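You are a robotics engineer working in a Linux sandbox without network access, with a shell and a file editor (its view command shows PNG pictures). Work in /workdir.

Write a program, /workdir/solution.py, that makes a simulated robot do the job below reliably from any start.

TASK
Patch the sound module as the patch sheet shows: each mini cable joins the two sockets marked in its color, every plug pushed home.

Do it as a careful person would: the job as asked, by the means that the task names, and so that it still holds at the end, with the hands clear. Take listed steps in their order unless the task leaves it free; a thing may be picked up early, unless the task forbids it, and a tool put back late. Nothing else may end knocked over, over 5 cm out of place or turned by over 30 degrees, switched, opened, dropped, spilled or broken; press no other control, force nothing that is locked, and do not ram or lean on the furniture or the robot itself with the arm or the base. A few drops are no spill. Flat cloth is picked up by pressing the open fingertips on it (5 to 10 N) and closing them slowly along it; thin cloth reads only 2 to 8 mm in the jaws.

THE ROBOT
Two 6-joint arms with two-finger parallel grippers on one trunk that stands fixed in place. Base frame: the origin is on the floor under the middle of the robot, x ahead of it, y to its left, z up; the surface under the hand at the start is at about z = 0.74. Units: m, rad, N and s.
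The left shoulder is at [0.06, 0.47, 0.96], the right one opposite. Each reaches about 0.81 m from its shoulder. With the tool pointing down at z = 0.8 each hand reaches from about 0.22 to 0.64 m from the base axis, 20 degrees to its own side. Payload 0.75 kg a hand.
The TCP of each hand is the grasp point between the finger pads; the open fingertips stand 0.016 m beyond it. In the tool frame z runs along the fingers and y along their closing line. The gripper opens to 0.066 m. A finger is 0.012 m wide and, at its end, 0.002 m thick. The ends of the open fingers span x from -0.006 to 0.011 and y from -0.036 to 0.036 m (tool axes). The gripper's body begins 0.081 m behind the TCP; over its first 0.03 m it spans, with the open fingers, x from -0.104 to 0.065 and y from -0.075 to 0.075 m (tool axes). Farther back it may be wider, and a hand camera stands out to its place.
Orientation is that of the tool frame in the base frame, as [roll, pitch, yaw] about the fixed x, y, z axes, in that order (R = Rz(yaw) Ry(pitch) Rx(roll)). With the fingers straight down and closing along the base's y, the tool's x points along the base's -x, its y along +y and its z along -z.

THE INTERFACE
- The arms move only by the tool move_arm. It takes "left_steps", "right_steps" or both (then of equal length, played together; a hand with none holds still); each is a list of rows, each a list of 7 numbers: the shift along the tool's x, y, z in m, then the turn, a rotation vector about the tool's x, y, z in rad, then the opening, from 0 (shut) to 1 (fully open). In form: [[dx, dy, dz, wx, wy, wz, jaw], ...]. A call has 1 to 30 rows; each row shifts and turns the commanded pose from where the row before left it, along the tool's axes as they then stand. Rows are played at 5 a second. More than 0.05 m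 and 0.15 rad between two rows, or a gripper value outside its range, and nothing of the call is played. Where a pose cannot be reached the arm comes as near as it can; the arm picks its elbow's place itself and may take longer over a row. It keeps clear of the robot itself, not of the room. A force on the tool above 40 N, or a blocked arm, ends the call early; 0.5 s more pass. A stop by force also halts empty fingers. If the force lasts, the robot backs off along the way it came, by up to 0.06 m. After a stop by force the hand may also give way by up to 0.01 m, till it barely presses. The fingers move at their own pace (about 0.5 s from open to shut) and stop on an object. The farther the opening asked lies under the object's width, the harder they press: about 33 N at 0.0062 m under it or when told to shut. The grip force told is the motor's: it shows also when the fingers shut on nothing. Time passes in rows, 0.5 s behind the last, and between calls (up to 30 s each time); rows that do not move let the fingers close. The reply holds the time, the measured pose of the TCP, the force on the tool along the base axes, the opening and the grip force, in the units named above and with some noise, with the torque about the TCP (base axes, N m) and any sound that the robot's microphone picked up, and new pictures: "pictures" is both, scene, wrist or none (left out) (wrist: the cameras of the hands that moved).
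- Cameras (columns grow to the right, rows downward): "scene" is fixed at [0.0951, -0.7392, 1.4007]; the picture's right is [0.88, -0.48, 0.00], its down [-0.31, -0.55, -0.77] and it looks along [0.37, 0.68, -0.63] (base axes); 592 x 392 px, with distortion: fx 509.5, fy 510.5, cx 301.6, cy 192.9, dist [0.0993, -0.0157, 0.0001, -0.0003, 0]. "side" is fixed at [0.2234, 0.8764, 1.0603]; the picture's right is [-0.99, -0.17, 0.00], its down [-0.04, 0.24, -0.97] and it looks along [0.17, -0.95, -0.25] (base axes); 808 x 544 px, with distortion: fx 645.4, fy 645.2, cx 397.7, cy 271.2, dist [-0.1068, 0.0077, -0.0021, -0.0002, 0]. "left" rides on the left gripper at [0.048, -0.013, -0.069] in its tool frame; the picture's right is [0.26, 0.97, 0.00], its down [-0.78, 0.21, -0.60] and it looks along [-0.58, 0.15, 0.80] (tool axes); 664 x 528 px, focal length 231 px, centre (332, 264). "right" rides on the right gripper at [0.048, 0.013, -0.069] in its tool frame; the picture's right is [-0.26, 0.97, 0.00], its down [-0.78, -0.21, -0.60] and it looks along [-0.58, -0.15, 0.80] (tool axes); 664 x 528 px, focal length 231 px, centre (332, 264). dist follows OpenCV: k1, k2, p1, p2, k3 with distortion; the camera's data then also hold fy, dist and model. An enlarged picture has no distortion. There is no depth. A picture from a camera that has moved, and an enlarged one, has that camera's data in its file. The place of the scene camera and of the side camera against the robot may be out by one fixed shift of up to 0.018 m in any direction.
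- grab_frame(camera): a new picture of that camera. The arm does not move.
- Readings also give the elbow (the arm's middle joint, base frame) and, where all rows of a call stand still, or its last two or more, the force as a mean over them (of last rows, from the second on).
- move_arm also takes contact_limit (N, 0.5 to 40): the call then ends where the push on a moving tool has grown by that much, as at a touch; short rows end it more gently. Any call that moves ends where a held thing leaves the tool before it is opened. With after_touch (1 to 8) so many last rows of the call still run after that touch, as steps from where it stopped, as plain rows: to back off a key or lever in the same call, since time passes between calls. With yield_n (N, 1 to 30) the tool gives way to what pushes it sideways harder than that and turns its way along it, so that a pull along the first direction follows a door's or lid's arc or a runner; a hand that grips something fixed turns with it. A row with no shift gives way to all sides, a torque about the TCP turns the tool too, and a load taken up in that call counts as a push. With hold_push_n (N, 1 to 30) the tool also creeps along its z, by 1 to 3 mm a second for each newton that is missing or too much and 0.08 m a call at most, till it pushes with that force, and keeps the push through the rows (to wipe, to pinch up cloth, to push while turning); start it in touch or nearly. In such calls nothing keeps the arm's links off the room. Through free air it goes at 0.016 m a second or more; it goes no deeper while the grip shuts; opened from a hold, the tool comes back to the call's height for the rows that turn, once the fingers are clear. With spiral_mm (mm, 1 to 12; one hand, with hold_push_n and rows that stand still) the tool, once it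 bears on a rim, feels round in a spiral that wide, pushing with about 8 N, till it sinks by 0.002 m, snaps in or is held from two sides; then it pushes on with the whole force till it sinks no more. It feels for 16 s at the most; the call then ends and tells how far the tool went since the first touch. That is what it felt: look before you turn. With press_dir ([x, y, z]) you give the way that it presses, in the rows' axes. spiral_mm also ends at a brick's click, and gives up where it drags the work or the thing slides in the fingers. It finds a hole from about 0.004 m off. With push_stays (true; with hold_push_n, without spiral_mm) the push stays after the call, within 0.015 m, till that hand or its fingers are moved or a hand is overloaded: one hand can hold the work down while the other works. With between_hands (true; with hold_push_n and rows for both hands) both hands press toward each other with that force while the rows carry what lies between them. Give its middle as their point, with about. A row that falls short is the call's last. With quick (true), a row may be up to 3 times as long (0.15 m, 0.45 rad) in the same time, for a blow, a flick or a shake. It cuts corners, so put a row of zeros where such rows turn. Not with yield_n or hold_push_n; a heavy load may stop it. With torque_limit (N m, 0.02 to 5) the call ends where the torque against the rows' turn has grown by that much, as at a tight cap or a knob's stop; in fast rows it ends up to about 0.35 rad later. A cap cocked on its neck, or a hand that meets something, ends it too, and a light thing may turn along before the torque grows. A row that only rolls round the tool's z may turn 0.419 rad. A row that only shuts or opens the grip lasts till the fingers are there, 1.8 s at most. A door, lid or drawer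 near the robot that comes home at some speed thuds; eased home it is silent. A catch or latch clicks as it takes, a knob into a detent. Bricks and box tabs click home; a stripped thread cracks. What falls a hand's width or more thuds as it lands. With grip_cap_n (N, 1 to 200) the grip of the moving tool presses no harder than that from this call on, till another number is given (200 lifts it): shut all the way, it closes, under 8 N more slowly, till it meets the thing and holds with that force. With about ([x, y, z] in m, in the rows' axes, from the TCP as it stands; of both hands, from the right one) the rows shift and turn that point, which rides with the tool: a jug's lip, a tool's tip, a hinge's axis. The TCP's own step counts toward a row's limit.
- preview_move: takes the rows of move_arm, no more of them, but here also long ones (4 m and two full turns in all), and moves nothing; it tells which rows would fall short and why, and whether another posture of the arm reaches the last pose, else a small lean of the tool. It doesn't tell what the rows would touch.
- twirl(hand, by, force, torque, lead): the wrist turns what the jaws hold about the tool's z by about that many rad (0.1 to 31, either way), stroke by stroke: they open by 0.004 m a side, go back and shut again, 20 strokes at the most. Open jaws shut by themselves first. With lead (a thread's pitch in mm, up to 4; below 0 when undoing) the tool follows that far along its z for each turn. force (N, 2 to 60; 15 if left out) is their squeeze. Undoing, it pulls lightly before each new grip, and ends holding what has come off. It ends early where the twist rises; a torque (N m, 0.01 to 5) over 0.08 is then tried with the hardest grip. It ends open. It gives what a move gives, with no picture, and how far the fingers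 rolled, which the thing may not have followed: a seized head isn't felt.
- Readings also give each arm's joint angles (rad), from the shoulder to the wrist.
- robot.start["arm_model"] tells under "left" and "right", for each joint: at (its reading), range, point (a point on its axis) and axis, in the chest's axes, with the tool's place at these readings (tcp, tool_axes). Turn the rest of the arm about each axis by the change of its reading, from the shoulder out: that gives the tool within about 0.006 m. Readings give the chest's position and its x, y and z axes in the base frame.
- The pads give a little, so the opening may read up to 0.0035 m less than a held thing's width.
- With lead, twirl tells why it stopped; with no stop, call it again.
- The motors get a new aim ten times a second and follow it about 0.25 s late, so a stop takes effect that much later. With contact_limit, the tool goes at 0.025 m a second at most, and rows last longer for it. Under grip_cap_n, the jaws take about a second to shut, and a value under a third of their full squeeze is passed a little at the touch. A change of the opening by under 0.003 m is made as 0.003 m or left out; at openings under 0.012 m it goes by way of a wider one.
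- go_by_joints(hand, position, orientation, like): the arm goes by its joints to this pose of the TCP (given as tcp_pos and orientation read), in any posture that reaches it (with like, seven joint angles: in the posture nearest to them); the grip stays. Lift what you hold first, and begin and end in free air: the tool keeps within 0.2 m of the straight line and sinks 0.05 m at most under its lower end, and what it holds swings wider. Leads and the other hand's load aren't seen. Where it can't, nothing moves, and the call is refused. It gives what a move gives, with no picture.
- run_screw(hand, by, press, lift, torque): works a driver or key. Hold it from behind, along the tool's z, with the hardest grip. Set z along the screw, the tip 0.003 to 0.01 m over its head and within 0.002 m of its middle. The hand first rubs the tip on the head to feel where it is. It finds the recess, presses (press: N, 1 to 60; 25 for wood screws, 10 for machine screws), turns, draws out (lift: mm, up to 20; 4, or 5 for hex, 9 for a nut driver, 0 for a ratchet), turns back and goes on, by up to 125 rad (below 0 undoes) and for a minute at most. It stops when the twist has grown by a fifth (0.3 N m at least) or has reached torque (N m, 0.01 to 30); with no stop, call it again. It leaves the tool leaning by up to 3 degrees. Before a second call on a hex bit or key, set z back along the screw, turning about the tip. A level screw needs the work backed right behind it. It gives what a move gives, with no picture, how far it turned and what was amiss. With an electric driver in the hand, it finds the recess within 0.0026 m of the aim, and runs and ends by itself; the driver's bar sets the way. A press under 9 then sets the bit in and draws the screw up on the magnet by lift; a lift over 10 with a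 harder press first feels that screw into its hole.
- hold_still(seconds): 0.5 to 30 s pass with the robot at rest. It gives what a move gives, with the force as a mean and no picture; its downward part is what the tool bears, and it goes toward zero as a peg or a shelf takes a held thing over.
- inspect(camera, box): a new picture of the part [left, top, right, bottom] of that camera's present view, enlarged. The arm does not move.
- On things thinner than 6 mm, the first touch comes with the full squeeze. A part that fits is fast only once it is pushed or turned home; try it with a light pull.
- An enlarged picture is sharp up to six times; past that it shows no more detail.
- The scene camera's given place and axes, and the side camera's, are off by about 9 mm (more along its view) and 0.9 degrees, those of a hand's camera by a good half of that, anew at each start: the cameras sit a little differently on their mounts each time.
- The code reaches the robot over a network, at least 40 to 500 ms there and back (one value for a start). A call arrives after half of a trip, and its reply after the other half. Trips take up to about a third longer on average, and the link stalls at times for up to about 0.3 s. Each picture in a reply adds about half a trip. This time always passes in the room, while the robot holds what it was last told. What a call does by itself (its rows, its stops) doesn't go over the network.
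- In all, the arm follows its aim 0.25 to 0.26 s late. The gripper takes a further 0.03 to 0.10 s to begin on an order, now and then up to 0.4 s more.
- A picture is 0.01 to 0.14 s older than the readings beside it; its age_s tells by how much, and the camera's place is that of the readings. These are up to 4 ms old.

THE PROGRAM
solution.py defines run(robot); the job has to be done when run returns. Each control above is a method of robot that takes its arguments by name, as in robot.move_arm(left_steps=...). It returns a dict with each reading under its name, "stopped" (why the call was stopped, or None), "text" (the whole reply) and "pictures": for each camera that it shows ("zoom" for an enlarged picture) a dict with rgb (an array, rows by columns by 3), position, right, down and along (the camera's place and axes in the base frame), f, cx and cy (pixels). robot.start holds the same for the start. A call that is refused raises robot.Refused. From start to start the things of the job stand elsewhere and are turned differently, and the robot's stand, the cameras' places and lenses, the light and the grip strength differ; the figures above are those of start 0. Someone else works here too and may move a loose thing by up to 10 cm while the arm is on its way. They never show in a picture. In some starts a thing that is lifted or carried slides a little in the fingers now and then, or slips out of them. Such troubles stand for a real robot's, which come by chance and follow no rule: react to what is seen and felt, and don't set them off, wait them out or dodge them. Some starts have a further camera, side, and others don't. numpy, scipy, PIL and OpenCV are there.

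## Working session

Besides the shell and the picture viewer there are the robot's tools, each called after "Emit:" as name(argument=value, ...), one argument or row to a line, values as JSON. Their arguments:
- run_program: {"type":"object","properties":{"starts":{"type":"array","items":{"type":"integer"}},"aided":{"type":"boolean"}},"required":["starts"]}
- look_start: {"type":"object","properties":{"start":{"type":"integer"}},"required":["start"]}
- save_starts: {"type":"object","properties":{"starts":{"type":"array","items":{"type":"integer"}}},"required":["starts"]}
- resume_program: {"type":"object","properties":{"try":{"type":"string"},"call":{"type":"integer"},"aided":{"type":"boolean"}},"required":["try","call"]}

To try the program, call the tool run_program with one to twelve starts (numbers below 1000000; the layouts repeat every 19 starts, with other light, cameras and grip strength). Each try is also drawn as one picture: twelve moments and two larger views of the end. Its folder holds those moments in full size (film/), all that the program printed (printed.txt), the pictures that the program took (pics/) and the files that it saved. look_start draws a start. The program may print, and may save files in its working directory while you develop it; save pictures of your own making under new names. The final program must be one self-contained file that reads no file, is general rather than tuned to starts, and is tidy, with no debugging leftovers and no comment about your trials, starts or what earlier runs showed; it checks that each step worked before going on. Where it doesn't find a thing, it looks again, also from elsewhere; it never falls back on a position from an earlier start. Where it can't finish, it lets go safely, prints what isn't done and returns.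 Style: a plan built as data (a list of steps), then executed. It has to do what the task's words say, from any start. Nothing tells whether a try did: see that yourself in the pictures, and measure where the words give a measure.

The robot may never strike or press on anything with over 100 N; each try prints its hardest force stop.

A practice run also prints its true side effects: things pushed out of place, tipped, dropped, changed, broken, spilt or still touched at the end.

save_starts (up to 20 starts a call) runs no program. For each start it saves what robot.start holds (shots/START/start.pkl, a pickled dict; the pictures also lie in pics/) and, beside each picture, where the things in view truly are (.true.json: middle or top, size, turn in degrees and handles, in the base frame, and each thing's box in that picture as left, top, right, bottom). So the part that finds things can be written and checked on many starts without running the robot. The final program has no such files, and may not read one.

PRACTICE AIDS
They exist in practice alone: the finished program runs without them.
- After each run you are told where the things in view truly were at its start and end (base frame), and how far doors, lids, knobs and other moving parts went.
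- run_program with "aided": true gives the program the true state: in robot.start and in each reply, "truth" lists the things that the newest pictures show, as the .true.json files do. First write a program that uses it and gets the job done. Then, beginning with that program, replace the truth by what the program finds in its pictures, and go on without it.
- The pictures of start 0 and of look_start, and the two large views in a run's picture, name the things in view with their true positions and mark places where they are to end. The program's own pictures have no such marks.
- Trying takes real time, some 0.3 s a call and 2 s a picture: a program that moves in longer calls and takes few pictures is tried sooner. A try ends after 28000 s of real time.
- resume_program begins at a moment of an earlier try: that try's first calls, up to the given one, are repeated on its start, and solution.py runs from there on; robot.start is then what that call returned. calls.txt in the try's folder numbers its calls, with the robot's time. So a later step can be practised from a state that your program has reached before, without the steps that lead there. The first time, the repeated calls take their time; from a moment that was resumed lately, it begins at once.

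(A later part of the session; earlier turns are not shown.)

```bash
cd /workdir && cat src/g_rig.py src/i_hold.py
```

```text
# ------------------------------------------------------------ moving, looking

ROW_SHIFT, ROW_TURN, CALL_ROWS = 0.047, 0.142, 30
CABLE_REACH = 0.225
DETOURS = sorted(itertools.product((0, 0.03, 0.07, 0.12, -0.04), (0, 0.04, 0.08, 0.13)), key=length)


class Rig:
    """Both arms: straight moves, routes around obstacles, pushes, grips and pictures."""

    def __init__(self, robot, world):
        self.robot, self.world = robot, world
        self.arms = [Arm(name, robot.start) for name in HANDS]
        self.dropped = {}
        self.chance, self.whim = np.random.default_rng(0), 0.0  # after trouble, choices vary a little

    def other(self, arm):
        return self.arms[arm is self.arms[0]]

    def read(self, reply):
        for arm in self.arms:
            arm.read(reply)
        return reply

    def check_grips(self):
        lost = [arm for arm in self.arms if arm.grip and arm.opening < 0.004]
        for arm in lost:
            colour, arm.grip = arm.grip.colour, None
            self.dropped[colour] = arm.pose[:3, 3]
        if lost:
            raise Trouble(f"the {colour} cable slipped out of the {lost[0].name} hand")

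    def command(self, aims, **options):
        """One call of move_arm through joint commands for some arms; returns its reply."""
        rows = {arm.name + "_steps": [[*row, arm.jaw] for row in arm.steps(aim).tolist()] for arm, aim in aims.items()}
        reply = self.read(self.robot.move_arm(**rows, **options))
        for arm, aim in aims.items():
            arm.lead = np.zeros(6) if reply["stopped"] else aim[-1] - arm.joints
        return reply

    def play(self, tracks, pace=0.85, eased=False, **options):
        """Play joint tracks of equal length, one for each moving arm.

        pace is the share of full speed. An eased move starts and ends softly, so that cables swing little.
        With a contact limit, tells whether a touch ended the move.
        """
        aims = {arm: arm.aims(track) for arm, track in tracks.items()}
        steps = np.array([arm.steps(aim) for arm, aim in aims.items()])
        sizes = np.maximum(length(steps[..., :3]) / ROW_SHIFT, length(steps[..., 3:]) / ROW_TURN).max(0)
        way = np.r_[0, np.cumsum(sizes + 1e-9)]
        rows = way[-1] / pace * (np.pi / 2 if eased else 1)
        calls = int(rows / CALL_ROWS) + 1
        shares = np.linspace(0, 1, int(rows / calls) + 2)
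        for done in range(calls):
            marks = way[-1] * (done + (np.sin(shares * np.pi / 2) ** 2 if eased else shares)) / calls
            reply = self.command({arm: np.transpose([np.interp(marks, way, joint) for joint in aim.T])
                                  for arm, aim in aims.items()}, **options)
            astray = max(abs(arm.lead).max() for arm in aims)
            for arm in aims:
                arm.lead = arm.lead.clip(-arm.play(arm.joints), arm.play(arm.joints))
            self.check_grips()
            if reply["stopped"] and "contact_limit" in options:
                return True
            if reply["stopped"] or astray > 0.15:
                raise Trouble(f"a move ended early ({reply['stopped'] or 'it fell short'})")
        return False

    def track(self, arm, poses):
        """Joints through poses that begin near the present one."""
        joints, margin = arm.solve(poses)
        if margin.min() < -0.12 or abs(np.diff([arm.joints, *joints], axis=0)).max() > 0.6:
            raise Trouble(f"the {arm.name} hand cannot go straight there")
        return joints

    def straight(self, arm, pose, pace=0.6, **options):
        """Move the tool along a straight line."""
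        return self.play({arm: self.track(arm, blend(arm.pose, pose, np.linspace(0, 1, 13)[1:]))}, pace, **options)

    def press(self, arm, poses, forces):
        """Go through poses, one a row, with the joints wound up to push straight down with these forces."""
        aims = arm.aims(self.track(arm, poses)) + np.outer([0, *forces], arm.give(-Z))
        reply = self.command({arm: aims})
        self.check_grips()
        return reply

    def tether(self, places):
        """The length spanned by a cable that is held at both ends, for the hands at these places."""
        ends = [place for arm, place in zip(self.arms, places) if arm.grip]
        held = [arm.grip.colour for arm in self.arms if arm.grip]
        ends += [self.world.socket(socket) + 0.02 * Z for socket, colour in self.world.seated.items() if colour in held]
        return length(ends[0] - ends[1]) if len(ends) == 2 else np.zeros(len(places[0]))

    def way(self, arm, goal, detour, floor):
        """The way to joint angles, bowed up and inward by a detour: joints, places, and its lack of room."""
        parts = np.linspace(0, 1, 25)
        joints = arm.joints + np.outer(parts, goal - arm.joints)
        poses = arm.links(joints)[0]
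        if any(detour):
            bow = np.sin(np.pi * parts)[:, None] ** 0.7
            poses = shift(bow * (detour[0] * Z + detour[1] * level(arm.shoulder - poses[:, :3, 3]))) @ poses
            joints, margin = arm.solve(poses)
            if margin.min() < min(0, margin[0]) - 0.02 or abs(np.diff(joints, axis=0)).max() > 0.45:
                return joints, poses[:, :3, 3], np.inf
        lack = shortfall(self.world.gaps(arm, joints), 0.035) + shortfall(poses[:, 2, 3] - floor, 0)
        return joints, poses[:, :3, 3], lack

    def ways(self, goals, floor):
        """The joint tracks to goals with the least detours that leave room, and their lack of room."""
        way = functools.cache(lambda arm, detour: self.way(arm, goals.get(arm, arm.joints), detour, floor))
        choices = itertools.product(*(DETOURS if arm in goals else DETOURS[:1] for arm in self.arms))
        least, best = np.inf, None
        for detours in sorted(choices, key=lambda detours: length(detours).sum()):
            tracks, places, lacks = zip(*map(way, self.arms, detours))
            lack = sum(lacks) + shortfall(CABLE_REACH - self.tether(places), 0)
            if lack < least:
                lack += shortfall(gap_between(self.arms, tracks), 0.04)
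            if lack < least:
                least, best = lack, tracks
            if least < 0.003:
                break
        return {arm: track[1:] for arm, track in zip(self.arms, best) if arm in goals}, least

    def route(self, goals, floor=0.0):
        """Move arms to joint goals, clear of things and above a floor; together, or else one after the other."""
        tracks, lack = self.ways(goals, floor)
        if lack > 0.015 and len(goals) == 2:
            for first in self.arms:
                postures = [goals[arm] if arm is first else arm.joints for arm in self.arms]
                places = [arm.links(joints)[0][None, :3, 3] for arm, joints in zip(self.arms, postures)]
                early, early_lack = self.ways({first: goals[first]}, floor)
                if early_lack < 0.01 and gap_between(self.arms, postures) > 0.04 and self.tether(places) < CABLE_REACH + 0.02:
                    self.play(early, eased=bool(first.grip))
                    tracks, lack = self.ways(goals, floor)
                    break
        if lack > 0.035:
            raise Trouble("there is no clear way for the hands")
        self.play(tracks, eased=any(arm.grip for arm in goals))

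    def cheapest(self, arm, poses, costs, what, room=0.03, further=lambda joints: 0):
        """The joints of the reachable pose that costs least, obstacles and further costs included."""
        joints, margin = arm.solve(poses)
        costs = costs + cramp(margin) + self.whim * self.chance.normal(size=len(margin))
        best = np.argsort(costs)[:150]
        costs = costs[best] + 2 * crowding(self.world.gaps(arm, joints[best]), room).sum(-1) + further(joints[best])
        if costs.min() == np.inf:
            raise Trouble(f"the {arm.name} hand cannot reach {what}")
        return joints[best[costs.argmin()]]

    def wait(self, seconds):
        self.read(self.robot.hold_still(seconds=seconds))
        self.check_grips()

    def set_jaw(self, arm, opening, **options):
        """Open or shut the fingers where the hand stands."""
        arm.jaw = opening / FULL_OPENING
        self.command({arm: np.array([arm.joints + arm.lead] * 2)}, **options)

    def look(self, arm, target=None, size=0.0):
        """A picture from the hand, enlarged to about size metres around a target; fingers marked as hidden."""
        if target is None:
            picture = Picture(self.robot.grab_frame(camera=arm.name)["pictures"][arm.name])
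        else:
            point, lens = carry(inverse(arm.pose @ arm.mount), target), arm.lens
            half = lens.size / 2 * min(1, size * lens.focus / max(point[2], 0.05) / lens.size[1])
            middle = np.clip(lens.pixel(point), half, lens.size - half)
            box = np.r_[middle - half, middle + half].round().astype(int).tolist()
            picture = Picture(self.robot.inspect(camera=arm.name, box=box)["pictures"]["zoom"])
            for sign in [-arm.side] if arm.grip else [-1, 1]:
                picture.hide(carry(inverse(arm.mount), finger_corners(arm.opening, sign)))
        picture.pose = arm.pose @ arm.mount
        return picture


def cramp(margin):
    """A cost for postures near the joints' limits; infinite beyond them."""
    return np.where(margin > 0, (1 - margin / 0.25).clip(0) ** 2, np.inf)


# ------------------------------------------------------------- holding plugs

class Hold:
    """A way to hold a plug.

    angle is that between the fingers and the pin, which leans toward the camera; the fingers
    meet the axis so far back from the pin's tip, and so deep along their own length.
    """

    def __init__(self, angle, back, depth):
        self.angle, self.back = np.asarray(angle), back
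        self.point = np.array([FINGER_MIDDLE, 0, FINGER_END - depth])

    def tool(self, plug, closing):
        """Tool poses that hold the plug so, once fingers that close along the given directions have squared it."""
        axis, angle = unit(plug[:3, 2] - (closing @ plug[:3, 2])[..., None] * closing), self.angle[..., None]
        z = axis * np.cos(angle) + np.cross(axis, closing) * np.sin(angle)
        axes = np.stack(np.broadcast_arrays(np.cross(closing, z), closing, z), -1)
        return frame(axes, on_axis(plug, self.back) - axes @ self.point)

    def plug(self):
        """The plug's frame in the tool frame."""
        return plug_frame(self.point, about(Y, self.angle)[:, 2], self.back)


# Holds for plugging in; the flatter ones reach farther.
INSERTS = [Hold(angle * DEG, 0.033, 0.011) for angle in (48, 52, 56)]
PICK_DEPTH, NARROW, ONE_PLUG = 0.0038, 0.024, (0.006, 0.0115)
HANGING_Z, HANGING_LENGTH = 1.0, 0.28


class Grip:
    """What a hand holds: a cable's colour and the plug's frame in the tool frame."""

    def __init__(self, colour, plug):
        self.colour, self.plug, self.sightings = colour, plug, 0

    def fit_to_insert(self):
        """Whether the plug sits deep in the fingers, by the rear of its barrel, at a usable angle."""
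        place, axis = carry(inverse(self.plug), INSERTS[0].point), self.plug[:3, 2]
        return (length(place[:2]) < 0.007 and 0.024 < -place[2] < 0.043
                and 35 * DEG < np.arctan2(axis[0], axis[2]) < 64 * DEG and abs(axis[1]) < 0.35)


def upright(held, point, back, headings):
    """Tool poses, toward the headings, that have a held plug pin down through point, so far back from its tip."""
    axes = aligning(held[:3, 2], -Z)
    axes = about(Z, headings - np.arctan2(axes[1, 2], axes[0, 2])) @ axes
    return frame(axes, point - axes @ on_axis(held, back))


def facing(plug):
    """A frame at the plug's middle with x along its pin and z toward the origin, as far as that goes."""
    middle, x = on_axis(plug, PLUG_MIDDLE), plug[:3, 2]
    y = unit(np.cross(x, middle))
    return frame(np.transpose([x, y, np.cross(x, y)]), middle)


def fit_grip(arm, picture):
    """Measure in a picture how the plug sits in the fingers; tells whether it was seen."""
    grip, tool, fits = arm.grip, inverse(arm.mount), []
    likeness, between = picture.likeness(grip.colour), tool @ frame(about(X, np.pi / 2))
    for slide in (0, -0.006, 0.006):
        fits.append(fit_plug(picture, likeness, tool @ grip.plug @ shift(slide * Z), between, (0.002, 0.2)))
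        if fits[-1][1] > 0.72:
            break
    plug, share = max(fits, key=lambda fit: fit[1])
    g = arm.mount @ plug; print('   grip', round(share, 2), (carry(inverse(g), INSERTS[0].point) * 1e3).round(1), np.degrees(np.arctan2(g[:2, 2], g[2, 2])).round(1))  # DEV
    if share > 0.5:
        # One picture tells directions well and distances poorly: those are averaged.
        grip.sightings += 1
        old, new = (on_axis(pose, np.array([0, BARREL_END])) for pose in (tool @ grip.plug, plug))
        tip, rear = new + unit(new) * (length(old) - length(new))[:, None] * min(1 - 1 / grip.sightings, 0.65)
        grip.plug = arm.mount @ plug_frame(tip, unit(tip - rear))
    return share > 0.5


class Handling:
    """Picks a cable up and passes its ends between the hands till both hold them fit to plug in."""

    def __init__(self, rig, survey):
        self.rig, self.survey, self.world, self.arms = rig, survey, rig.world, rig.arms

    def sight(self, arm, colour, plug, spread=0.025):
        """The plug that is expected about there, as the hand sees it now. Looks again, and wider."""
        for spread in (spread, 0.06, 0.11):
            picture = self.rig.look(arm, on_axis(plug, PLUG_MIDDLE), 2 * spread + 0.06)
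            plane = picture.pose @ facing(inverse(picture.pose) @ plug)
            scales = (0.64, 0.8, 1, 1.25, 1.55) if spread > 0.04 else (0.88, 1, 1.14)
            seen = plugs_in(picture, colour, plane, spread, 36 * DEG, scales, (spread, 0.2))
            gaps = [length(on_axis(near, PLUG_MIDDLE) - plane[:3, 3]) for near in seen]
            if seen and min(gaps) < 1.3 * spread:
                return seen[np.argmin(gaps)]
            print('   not seen', spread)  # DEV
            self.rig.wait(1)
        raise Trouble(f"the {colour} plug is not where it was expected")

    def home_in(self, arm, colour, plug, hold, tolerance, free):
        """Bring the open fingers round a plug by sight.

        The hand follows the pitch of a plug that hangs free; otherwise it keeps its attitude and stops at a touch.
        """
        touched = False
        for _ in range(9):
            plug = self.sight(arm, colour, plug)
            offset = carry(inverse(arm.pose), on_axis(plug, hold.back)) - hold.point
            pose = hold.tool(plug, arm.pose[:3, 1])
            turn = length(rotation_vector(inverse(arm.pose) @ pose)) if free else 0
            print('   home', (offset * 1e3).round(1), round(turn / DEG, 1), plug[:3, 2].round(2), touched, arm.force)  # DEV
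            if touched and offset[2] < 0.009:
                offset[2] = 0
            if length(offset / tolerance) < 1 and turn < 6 * DEG:
                return
            if turn < 4 * DEG:
                pose = arm.pose @ shift(offset)
            if offset[2] > 0.04 or abs(offset[1]) > arm.opening / 2 - 0.005:
                self.rig.straight(arm, retracted(pose, 0.022), pace=0.45)
                touched = False
            else:
                touched = self.rig.straight(arm, pose, pace=0.45, **({} if free else {"contact_limit": 12}))
        if length(offset / tolerance) > 1.8:
            raise Trouble(f"the {colour} plug does not keep still")

    def shut(self, arm, colour, hold, **options):
        self.rig.set_jaw(arm, 0, **options)
        print('   shut', round(arm.opening, 4), arm.force)  # DEV
        if not ONE_PLUG[0] < arm.opening < ONE_PLUG[1]:
            raise Trouble(f"the {arm.name} hand did not get the {colour} plug alone")
        arm.grip = Grip(colour, hold.plug())

    def see_grip(self, arm):
        picture = self.rig.look(arm, carry(arm.pose, on_axis(arm.grip.plug, 0.022)), 0.06)
        return fit_grip(arm, picture)

    # ---- picking a cable off the table

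    def pick_options(self, picture, plug):
        """For each hand its best way to pick a lying plug, as (cost, arm, plug, hold, pose)."""
        rolls, angles, backs = combinations(np.arange(-30, 31, 10) * DEG, np.arange(60, 121, 10) * DEG, (0.021, 0.027, 0.033))
        flat = plug_frame(on_axis(plug, PLUG_MIDDLE), level(plug[:3, 2]), PLUG_MIDDLE)
        across = np.cross(Z, flat[:3, 2])
        poses = Hold(angles, backs, PICK_DEPTH).tool(flat, about(flat[:3, 2], rolls) @ -across)
        along, aside = combinations(np.linspace(-0.008, 0.008, 13), np.r_[-0.016:-0.007:0.001, 0.0075:0.017:0.001])
        under_fingers = on_axis(plug, backs[:, None] + along) + np.outer(aside, across) - 0.003 * Z
        cables = np.max([picture.likeness(colour) for colour in COLOURS], 0)
        clutter = (sample(cables, picture.pixel(carry(inverse(picture.pose), under_fingers))) > 0.6).mean(1)
        for arm in self.arms:
            joints, margin = arm.solve(poses)
            costs = (6 * rolls ** 2 + 3 * (angles - np.pi / 2) ** 2 + 30 * abs(backs - PLUG_MIDDLE) + 5 * np.tanh(8 * clutter)
                     + crowding(self.world.gaps(arm, joints, NARROW)[:, 1:], 0.025).sum(1)
                     + cramp(np.minimum(margin, arm.solve(retracted(poses, 0.07))[1])) + length(plug[:3, 3] - arm.shoulder)
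                     + self.rig.whim * self.rig.chance.normal())
            best = costs.argmin()
            yield costs[best], arm, plug, Hold(angles[best], backs[best], PICK_DEPTH), poses[best]

    def pick(self, colour):
        """Find the cable, pick it up by one of its plugs and lift it till the other one hangs free."""
        for picture, plugs in self.survey.search(colour):
            options = [option for plug in plugs for option in self.pick_options(picture, plug)]
            cost, arm, plug, hold, pose = min(options, key=lambda option: option[0])
            print('   pick', [round(float(o[0]), 2) for o in options], arm.name, plug[:3, 3].round(3), np.degrees(hold.angle), hold.back)  # DEV
            if cost < 14:
                break
        else:
            raise Trouble(f"no {colour} plug was found within reach")
        other = self.rig.other(arm)
        arm.jaw = NARROW / FULL_OPENING
        self.rig.route({arm: arm.solve(retracted(pose, 0.06))[0], other: other.home})
        self.home_in(arm, colour, plug, hold, (0.004, 0.005, 0.0015), free=False)
        self.rig.set_jaw(arm, 0, grip_cap_n=14)
        if arm.opening > ONE_PLUG[1]:
            self.pass_over_neighbour(arm)
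        self.rig.straight(arm, shift(0.01 * Z) @ arm.pose, pace=0.35)
        self.shut(arm, colour, hold, grip_cap_n=200)
        self.rig.straight(arm, shift(0.05 * Z) @ arm.pose, pace=0.35)
        self.lift(arm)

    def pass_over_neighbour(self, arm):
        """Another cable is caught beside the plug: narrow the fingers above it, so that they come down inside it."""
        low = arm.pose
        print('   neighbour', round(arm.opening, 4))  # DEV
        self.rig.set_jaw(arm, 0.018)
        for _ in range(4):
            if arm.pose[2, 3] < low[2, 3] + 0.0035:
                self.rig.straight(arm, shift(0.0055 * Z) @ low)
        self.rig.set_jaw(arm, 0.0115)
        self.rig.straight(arm, low, contact_limit=12)
        self.rig.set_jaw(arm, 0)

    def lift(self, arm):
        """Raise the held end, as nearly straight up as the arm can, till the cable hangs clear."""
        outward = level(arm.pose[:3, 3] - arm.shoulder)
        pitches, reaches = combinations(np.arange(0, 91, 10) * DEG, np.arange(-0.15, 0.151, 0.03))
        poses = frame(about(np.cross(outward, Z), pitches) @ arm.pose[:3, :3],
                      (*arm.pose[:2, 3], HANGING_Z + 0.26) + np.outer(reaches, outward))
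        self.rig.route({arm: self.rig.cheapest(arm, poses, pitches + 15 * abs(reaches), "up")})

    # ---- taking the hanging end

    def presenting(self, arm, hanging):
        """Joints that hold the cable's end so that its other plug hangs at a place."""
        turns, pitches, rolls = combinations(np.arange(-100, -19, 10) * DEG * arm.side, np.arange(40, 101, 10) * DEG,
                                             np.arange(-165, 166, 15) * DEG)
        axes = attitude(turns, pitches, rolls)
        leaving = axes @ -arm.grip.plug[:3, 2]
        cable_end = hanging + np.outer(HANGING_LENGTH - 0.025 * leaving[:, 2], Z) - 0.025 * leaving * (1, 1, 0)
        poses = frame(axes, cable_end - axes @ on_axis(arm.grip.plug, PLUG_END))
        costs = 4 * (leaving[:, 2] - 0.15).clip(0) + abs(turns + 65 * DEG * arm.side) + abs(pitches - 70 * DEG)
        return self.rig.cheapest(arm, poses, costs, "the middle", further=lambda joints: 0.5 * abs(joints - arm.joints).max(1))

    def letting_hang(self, arm, hanging):
        """Joints that hold the plug pin down at a place: the cable keeps the bend that it is let go with."""
        outward, turns = level(hanging - arm.shoulder), np.arange(-70, 71, 10) * DEG
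        poses = upright(arm.grip.plug, hanging, PLUG_MIDDLE, np.arctan2(outward[1], outward[0]) + turns)
        costs = abs(turns) + 3 * cramp(arm.solve(retracted(poses, 0.09))[1])
        return self.rig.cheapest(arm, poses, costs, "the middle", further=lambda joints: 0.3 * abs(joints - arm.joints).max(1))

    def approach(self, arm, plug, hold, above, distance, inertia):
        """Joints that stand a distance short of holding a plug that hangs from above, with the hand clear of its cable."""
        turns, leans = combinations(np.arange(-70, 71, 10) * DEG, np.arange(-30, 31, 10) * DEG)
        sideways = unit(np.cross(-plug[:3, 2], about(Z, turns) @ level(plug[:3, 3] - arm.shoulder)))
        poses = hold.tool(plug, np.cos(leans)[:, None] * sideways + np.outer(np.sin(leans), plug[:3, 2]))
        body = hand_spheres(arm.side, FULL_OPENING)[:BODY_SPHERES]
        centres = body[:, :3] @ np.swapaxes(poses[:, :3, :3], 1, 2) + poses[:, None, :3, 3]
        gaps = (length(centres[:, :, None] - np.linspace(on_axis(plug, 0.065), above, 20)) - body[:, 3:]).min((1, 2))
        costs = (6 * (1 - gaps / 0.045).clip(0) ** 2 + 4 * leans ** 2 + 0.5 * turns ** 2
                 + 2 * cramp(arm.solve(poses)[1] / 1.3))
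        j = self.rig.cheapest(arm, retracted(poses, distance), costs, "the hanging plug", further=lambda joints: inertia * abs(joints - arm.joints).max(1)); k = abs(arm.solve(retracted(poses, distance))[0] - j).sum(1).argmin(); print('   approach', round(turns[k] / DEG), round(leans[k] / DEG), round(gaps[k], 3), j.round(2), plug[:3, 3].round(3), plug[:3, 2].round(2)); return j  # DEV
        return self.rig.cheapest(arm, retracted(poses, distance), costs, "the hanging plug",
                                 further=lambda joints: inertia * abs(joints - arm.joints).max(1))

    def take_hanging(self, holds):
        """Let the cable hang from one hand, and take its free end with the other in its given hold."""
        taker, holder = sorted(self.arms, key=lambda arm: (bool(arm.grip), bool(arm.grip) and arm.grip.fit_to_insert()))
        colour, hold = holder.grip.colour, holds[taker]
        # Over the module, a cable that slips lands within reach.
        place = np.array([np.clip(self.world.panel[0, 3] - 0.07, 0.31, 0.44), 0.02 * holder.side, HANGING_Z])
        plug, above = plug_frame(place, -Z, PLUG_MIDDLE), place + HANGING_LENGTH * Z
        if taker.grip:
            self.see_grip(taker)
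            self.rig.straight(holder, shift(0.04 * Z) @ retracted(holder.pose, 0.03))
            self.rig.route({holder: self.presenting(holder, place), taker: self.letting_hang(taker, place + 0.015 * Z)})
            taker.grip = None
            self.rig.set_jaw(taker, FULL_OPENING)
            self.rig.route({taker: taker.solve(retracted(taker.pose, 0.09))[0]})
        else:
            self.see_grip(holder)
            taker.jaw = 1.0
            self.rig.route({holder: self.presenting(holder, place), taker: self.approach(taker, plug, hold, above, 0.13, 0)},
                           floor=HANGING_Z + 0.22)
        self.rig.wait(2)
        plug = self.sight(taker, colour, plug, 0.07)
        self.rig.route({taker: self.approach(taker, plug, hold, above, 0.038, 0.4)})
        self.home_in(taker, colour, plug, hold, (0.003, 0.006, 0.003), free=True)
        self.shut(taker, colour, hold)
        if not (self.see_grip(taker) and taker.grip.fit_to_insert()):
            raise Trouble(f"the {colour} plug sits badly in the {taker.name} hand")

    def lay_down(self):
        """Let go of a held cable, low over the table beside the module."""
        for arm in sorted(self.arms, key=lambda arm: arm.pose[2, 3]):
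            if arm.grip and not self.rig.other(arm).grip and arm.grip.colour not in self.world.seated.values():
                self.lift(arm)
                place = self.survey.places()[arm.side < 0]
                for distance in (0.3, 0.04):
                    self.rig.route({arm: self.survey.view(arm, place, distance)})
            if arm.grip:
                self.rig.dropped[arm.grip.colour], arm.grip = arm.pose[:3, 3], None
                self.rig.set_jaw(arm, NARROW)
                self.rig.straight(arm, retracted(arm.pose, 0.06))
```

```bash
cd /workdir && cat src/j_socket.py src/k_job.py src/l_run.py
```

```text
# ---------------------------------------------------------------- plugging in

End = collections.namedtuple("End", "arm socket hold")


class Patching:
    """Puts held plugs into their sockets, and takes seated ones out again."""

    def __init__(self, rig, handling):
        self.rig, self.handling, self.world, self.arms = rig, handling, rig.world, rig.arms
        self.panel_seen = None

    def seat(self, arm, socket, held):
        """The cost of the best tool pose that has a held plug home in a socket, and that pose."""
        headings, upright = np.arange(-110, 111, 5) * DEG, aligning(held[:3, 2], -Z)
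        axes = about(Z, headings - np.arctan2(upright[1, 2], upright[0, 2])) @ upright
        poses = frame(axes, self.world.socket(socket) - PIN * Z - axes @ held[:3, 3])
        joints, margins = arm.solve(np.array([poses, shift(0.035 * Z) @ poses, retracted(poses, 0.03), retracted(poses, 0.08)]))
        gaps = self.world.gaps(arm, joints[::2], 0.02, self.world.boxes(but=socket)).min(0)
        costs = (2 * crowding(gaps, 0.025).sum(1) + 3 * cramp(margins.min(0) / 1.6)
                 + 0.5 * (headings - joints[0, :, 0]) ** 2 + 0.3 * headings ** 2)
        return costs.min(), poses[costs.argmin()]

    def share_out(self, sockets):
        """A cable's ends, the harder one first: the left socket goes to the left hand."""
        ends = []
        for arm, socket in zip(self.arms, sorted(sockets, key=lambda socket: socket[::-1])):
            costs = [self.seat(arm, socket, hold.plug())[0] + 6 * hold.angle for hold in INSERTS]
            ends.append((min(costs), End(arm, socket, INSERTS[np.argmin(costs)])))
        return [end for cost, end in sorted(ends, key=lambda end: -end[0])]

    def waiting(self, end, busy, postures):
        """Joints that hold the cable's second end ready, clear of the postures of the busy hand."""
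        places = np.transpose(combinations(np.arange(-0.12, 0.031, 0.03), np.arange(-0.12, 0.121, 0.03), (0.12, 0.15, 0.18)))
        poses = shift(places) @ self.seat(end.arm, end.socket, end.hold.plug())[1]
        span = length(poses[:, :3, 3] - busy.links(postures[-1])[0][:3, 3])

        def nearness(joints):
            gaps = np.min([gap_between((end.arm, busy), (joints, posture)) for posture in postures], 0)
            return 100 * (0.06 - gaps).clip(0)

        return self.rig.cheapest(end.arm, poses, 5 * length(places) + 100 * (span - 0.2).clip(0), "a place to wait", further=nearness)

    def hover(self, end, held, other_end):
        """Bring a hand over its socket, with the panel in view, and the other one out of its way."""
        arm, other = end.arm, other_end.arm
        cost, pose = self.seat(arm, end.socket, held)
        if cost == np.inf:
            raise Trouble(f"the {arm.name} hand cannot reach its socket")
        over = arm.solve(shift(0.08 * Z - 0.06 * level(pose[:3, 2])) @ pose)[0]
        aside = self.waiting(other_end, arm, (over, arm.solve(pose)[0])) if other.grip else other.home
        self.rig.route({arm: over, other: aside})

    def see_panel(self, arm, socket):
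        """Find the panel afresh in a wide picture; notices when the module has been moved."""
        for spread in (0.05, 0.15):
            picture = self.rig.look(arm, self.world.socket(socket) + 0.02 * Z, 0.3 + spread)
            seen = PANEL.find(picture, inverse(picture.pose) @ self.world.panel, spread)
            if seen is not None:
                self.panel_seen = picture.pose @ seen
                print('   panel', ((self.panel_seen - self.world.panel)[:3, 3] * 1e3).round(1), PANEL.last[1], round(PANEL.last[2], 2))  # DEV
                if length(carry(self.panel_seen, PANEL.dot(socket)) - self.world.socket(socket)) < 0.04:
                    return
                self.world.place_panel([levelled(picture.pose, seen)])
                raise Trouble("the module has moved")
        raise Trouble("the panel was not seen")

    def pin(self, arm, socket):
        """The held plug's frame relative to its socket, as the panel was last seen."""
        return inverse(self.panel_seen @ shift(PANEL.dot(socket))) @ arm.pose @ arm.grip.plug

    def see_pin(self, arm, socket):
        """The same from a new picture of the plug and the panel."""
        target = (carry(self.panel_seen, PANEL.dot(socket)) + carry(arm.pose, arm.grip.plug[:3, 3])) / 2
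        for size, spread in ((0.14, 0.015), (0.3, 0.02)):
            picture = self.rig.look(arm, target, size)
            seen = PANEL.find(picture, inverse(picture.pose) @ self.panel_seen, spread)
            if seen is not None:
                self.panel_seen = picture.pose @ seen
                fit_grip(arm, picture)
                p = self.pin(arm, socket); print('   pin', (p[:3, 3] * 1e3).round(1), np.degrees(p[:2, 2]).round(1), PANEL.last[1], round(PANEL.last[2], 2), arm.force)  # DEV
                return self.pin(arm, socket)
        raise Trouble("the panel was lost from sight")

    def shifted(self, arm, ways):
        """The tool's pose, shifted along the panel's axes."""
        return shift(np.asarray(ways) @ self.world.panel[:3, :3].T) @ arm.pose

    def line_up(self, arm, socket):
        """By sight, bring the pin's tip just over the socket with the plug square to the panel."""
        pin = self.pin(arm, socket)
        for height in (0.03, 0.01) + (0.003,) * 6:
            tip = carry(arm.pose, arm.grip.plug[:3, 3])
            turn = aligning(arm.pose[:3, :3] @ arm.grip.plug[:3, 2], -self.panel_seen[:3, 2])
            pose = shift(tip) @ frame(turn) @ shift(-tip) @ arm.pose
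            way = height * Z - pin[:3, 3]
            self.rig.straight(arm, shift(self.world.panel[:3, :3] @ way) @ pose, pace=0.4)
            self.panel_seen = shift((self.world.panel - self.panel_seen)[:3, :3] @ way) @ self.panel_seen
            pin = self.see_pin(arm, socket)
            if not arm.grip.fit_to_insert():
                raise Trouble(f"the {arm.grip.colour} plug has shifted in the {arm.name} hand")
            if length(pin[:2, 3]) < 0.0011 and pin[2, 3] < 0.006 and length(pin[:2, 2]) < 3 * DEG:
                break
        return pin

    def enter(self, arm, socket, pin):
        """Lower the pin into the socket; where it lands on the rim, feel round for the hole."""
        ways = np.outer((0.5, 1, 1), -pin[:3, 3]) - np.outer((0, 0.002, 0.006), Z)
        self.rig.press(arm, self.shifted(arm, ways), (0, 0, 0))
        for radius in (0.0012, 0.0025, None):
            pin = self.see_pin(arm, socket)
            if pin[2, 3] < -0.002 and length(pin[:2, 3]) < 0.002:
                return pin
            if radius is None or length(pin[:2, 3]) > 0.008:
                raise Trouble(f"the {arm.grip.colour} plug did not find its socket")
            circle = radius * about(Z, np.arange(9) * np.pi / 4)[..., 0]
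            self.rig.press(arm, self.shifted(arm, [0 * X, *circle, 0 * X] - pin[:3, 3] - 0.001 * Z), [4] * 11)

    def push_home(self, arm, socket, pin):
        """Push the entered plug till it snaps in; the second push is harder."""
        for force in (30, 38):
            ways = np.outer((0.4, 0.8, 1, 1, 1, 1, 1), -(PIN + pin[2, 3]) * Z)
            reply = self.rig.press(arm, self.shifted(arm, ways), force * np.array([0.25, 0.6, 1, 1, 1, 0.5, 0]))
            print('   push', force, reply['stopped'], 'snap' in reply['text'], arm.force)  # DEV
            snapped = "snap" in reply["text"]
            pin = self.see_pin(arm, socket)
            if snapped or pin[2, 3] < 0.0007 - PIN:
                return
        raise Trouble(f"the {arm.grip.colour} plug did not go home")

    def plug_in(self, end, other_end):
        """Carry the held plug over its socket, push it home, let go and back away."""
        arm, socket = end.arm, end.socket
        self.hover(end, arm.grip.plug, other_end)
        self.see_panel(arm, socket)
        self.push_home(arm, socket, self.enter(arm, socket, self.line_up(arm, socket)))
        self.world.seated[socket], arm.grip = arm.grip.colour, None
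        self.rig.set_jaw(arm, NARROW)
        self.rig.straight(arm, retracted(arm.pose, 0.08), pace=0.4)

    def unplug(self, end, other_end):
        """Take a seated plug by its barrel and pull it straight out."""
        arm, socket, colour = end.arm, end.socket, self.world.seated[end.socket]
        arm.jaw = NARROW / FULL_OPENING
        self.hover(end, end.hold.plug(), other_end)
        self.see_panel(arm, socket)
        plug = self.panel_seen @ plug_frame(PANEL.dot(socket), -Z, PIN)
        self.handling.grasp(arm, colour, plug, end.hold, lambda seen: plug_frame(seen[:3, 3], plug[:3, 2]),
                            (0.04, 0.01, 0, 0, 0, 0), 0.025, (0.0022, 0.004, 0.0022))
        start = arm.pose[2, 3]
        for force in (18, 27, 36):
            self.rig.press(arm, self.shifted(arm, np.outer((0.4, 0.8, 1, 1), PIN * Z)), -force * np.array([0.3, 0.7, 1, 1]))
            if arm.pose[2, 3] > start + PIN:
                del self.world.seated[socket]
                self.rig.straight(arm, shift(0.05 * Z) @ arm.pose)
                self.handling.see_grip(arm)
                if not other_end.arm.grip:
                    self.handling.lift(arm)
                return
        arm.grip = None
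        raise Trouble(f"the {colour} plug does not come out")


# -------------------------------------------------------------------- the job

Step = collections.namedtuple("Step", "subject action arguments", defaults=[()])
PATIENCE = 8


class Job:
    """Builds the plan from the present state of things, and anew after every trouble."""

    def __init__(self, robot):
        self.world = World()
        self.rig = Rig(robot, self.world)
        self.arms = self.rig.arms
        self.survey = Survey(self.rig)
        self.handling = Handling(self.rig, self.survey)
        self.patching = Patching(self.rig, self.handling)
        self.troubles = collections.Counter()

    def cable_steps(self, colour):
        """The steps that are left for one cable."""
        ends = self.patching.share_out(self.world.wiring[colour])
        other_end = dict(zip(ends, ends[::-1]))
        loose = [end for end in ends if end.socket not in self.world.seated]
        holders = [arm for arm in self.arms if arm.grip and arm.grip.colour == colour]
        unready = [end for end in loose if not (end.arm in holders and end.arm.grip.fit_to_insert())]
        steps = []
        if len(loose) == 1 and unready:
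            steps.append(Step(colour, self.patching.unplug, (other_end[loose[0]], loose[0])))
            loose = ends
        elif loose and not holders:
            steps.append(Step(colour, self.handling.pick, (colour,)))
        steps += [Step(colour, self.handling.take_hanging, ({end.arm: end.hold for end in ends},))] * len(unready)
        return steps + [Step(colour, self.patching.plug_in, (end, other_end[end])) for end in loose]

    def plan(self):
        """The steps that are left; what has given too much trouble is left out."""
        if not self.world.wiring:
            steps = [Step("survey", action) for action in (self.survey.find_module, self.survey.read_sheet, self.survey.find_cables)]
        else:
            steps = [step for colour in self.world.wiring for step in self.cable_steps(colour)]
        return [step for step in steps if self.troubles[step.subject] < PATIENCE]

    def recover(self, subject):
        """Get the hands clear of whatever went wrong, and see what they still hold."""
        for arm in self.arms:
            if arm.grip:
                self.rig.set_jaw(arm, 0, grip_cap_n=200)
                if arm.pose[2, 3] < PANEL_Z + 0.08:
                    self.rig.straight(arm, shift(0.05 * Z) @ arm.pose, pace=0.4)
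                self.handling.see_grip(arm)
            elif arm.jaw == 0 or arm.pose[2, 3] < PANEL_Z + 0.08:
                self.rig.set_jaw(arm, max(NARROW, arm.opening), grip_cap_n=200)
                self.rig.straight(arm, retracted(arm.pose, 0.06), pace=0.4)
        if self.troubles[subject] >= PATIENCE:
            self.handling.lay_down()

    def perform(self, steps):
        """Carry steps out till one goes wrong."""
        for step in steps:
            try:
                step.action(*step.arguments)
            except (Trouble, self.rig.robot.Refused) as trouble:
                print(f"{step.subject}: {trouble}")
                self.troubles[step.subject] += 1
                for _ in range(3):
                    with contextlib.suppress(Trouble, self.rig.robot.Refused):
                        return self.recover(step.subject)
                return

    def finish(self):
        """Let go of everything, park the hands and tell what is not done."""
        self.perform([Step("parking", self.handling.lay_down)])
        for arm in self.arms:
            arm.grip, arm.jaw = None, 1.0
        self.perform([Step("parking", self.rig.route, ({arm: arm.home for arm in self.arms},))])
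        if not self.world.wiring:
            print("Not done: the module and its patch sheet could not be made out.")
        for colour, sockets in self.world.wiring.items():
            if not all(socket in self.world.seated for socket in sockets):
                print(f"Not done: the {colour} cable is not patched.")


def run(robot):
    job = Job(robot)
    while plan := job.plan():
        job.perform(plan)
    job.finish()
```

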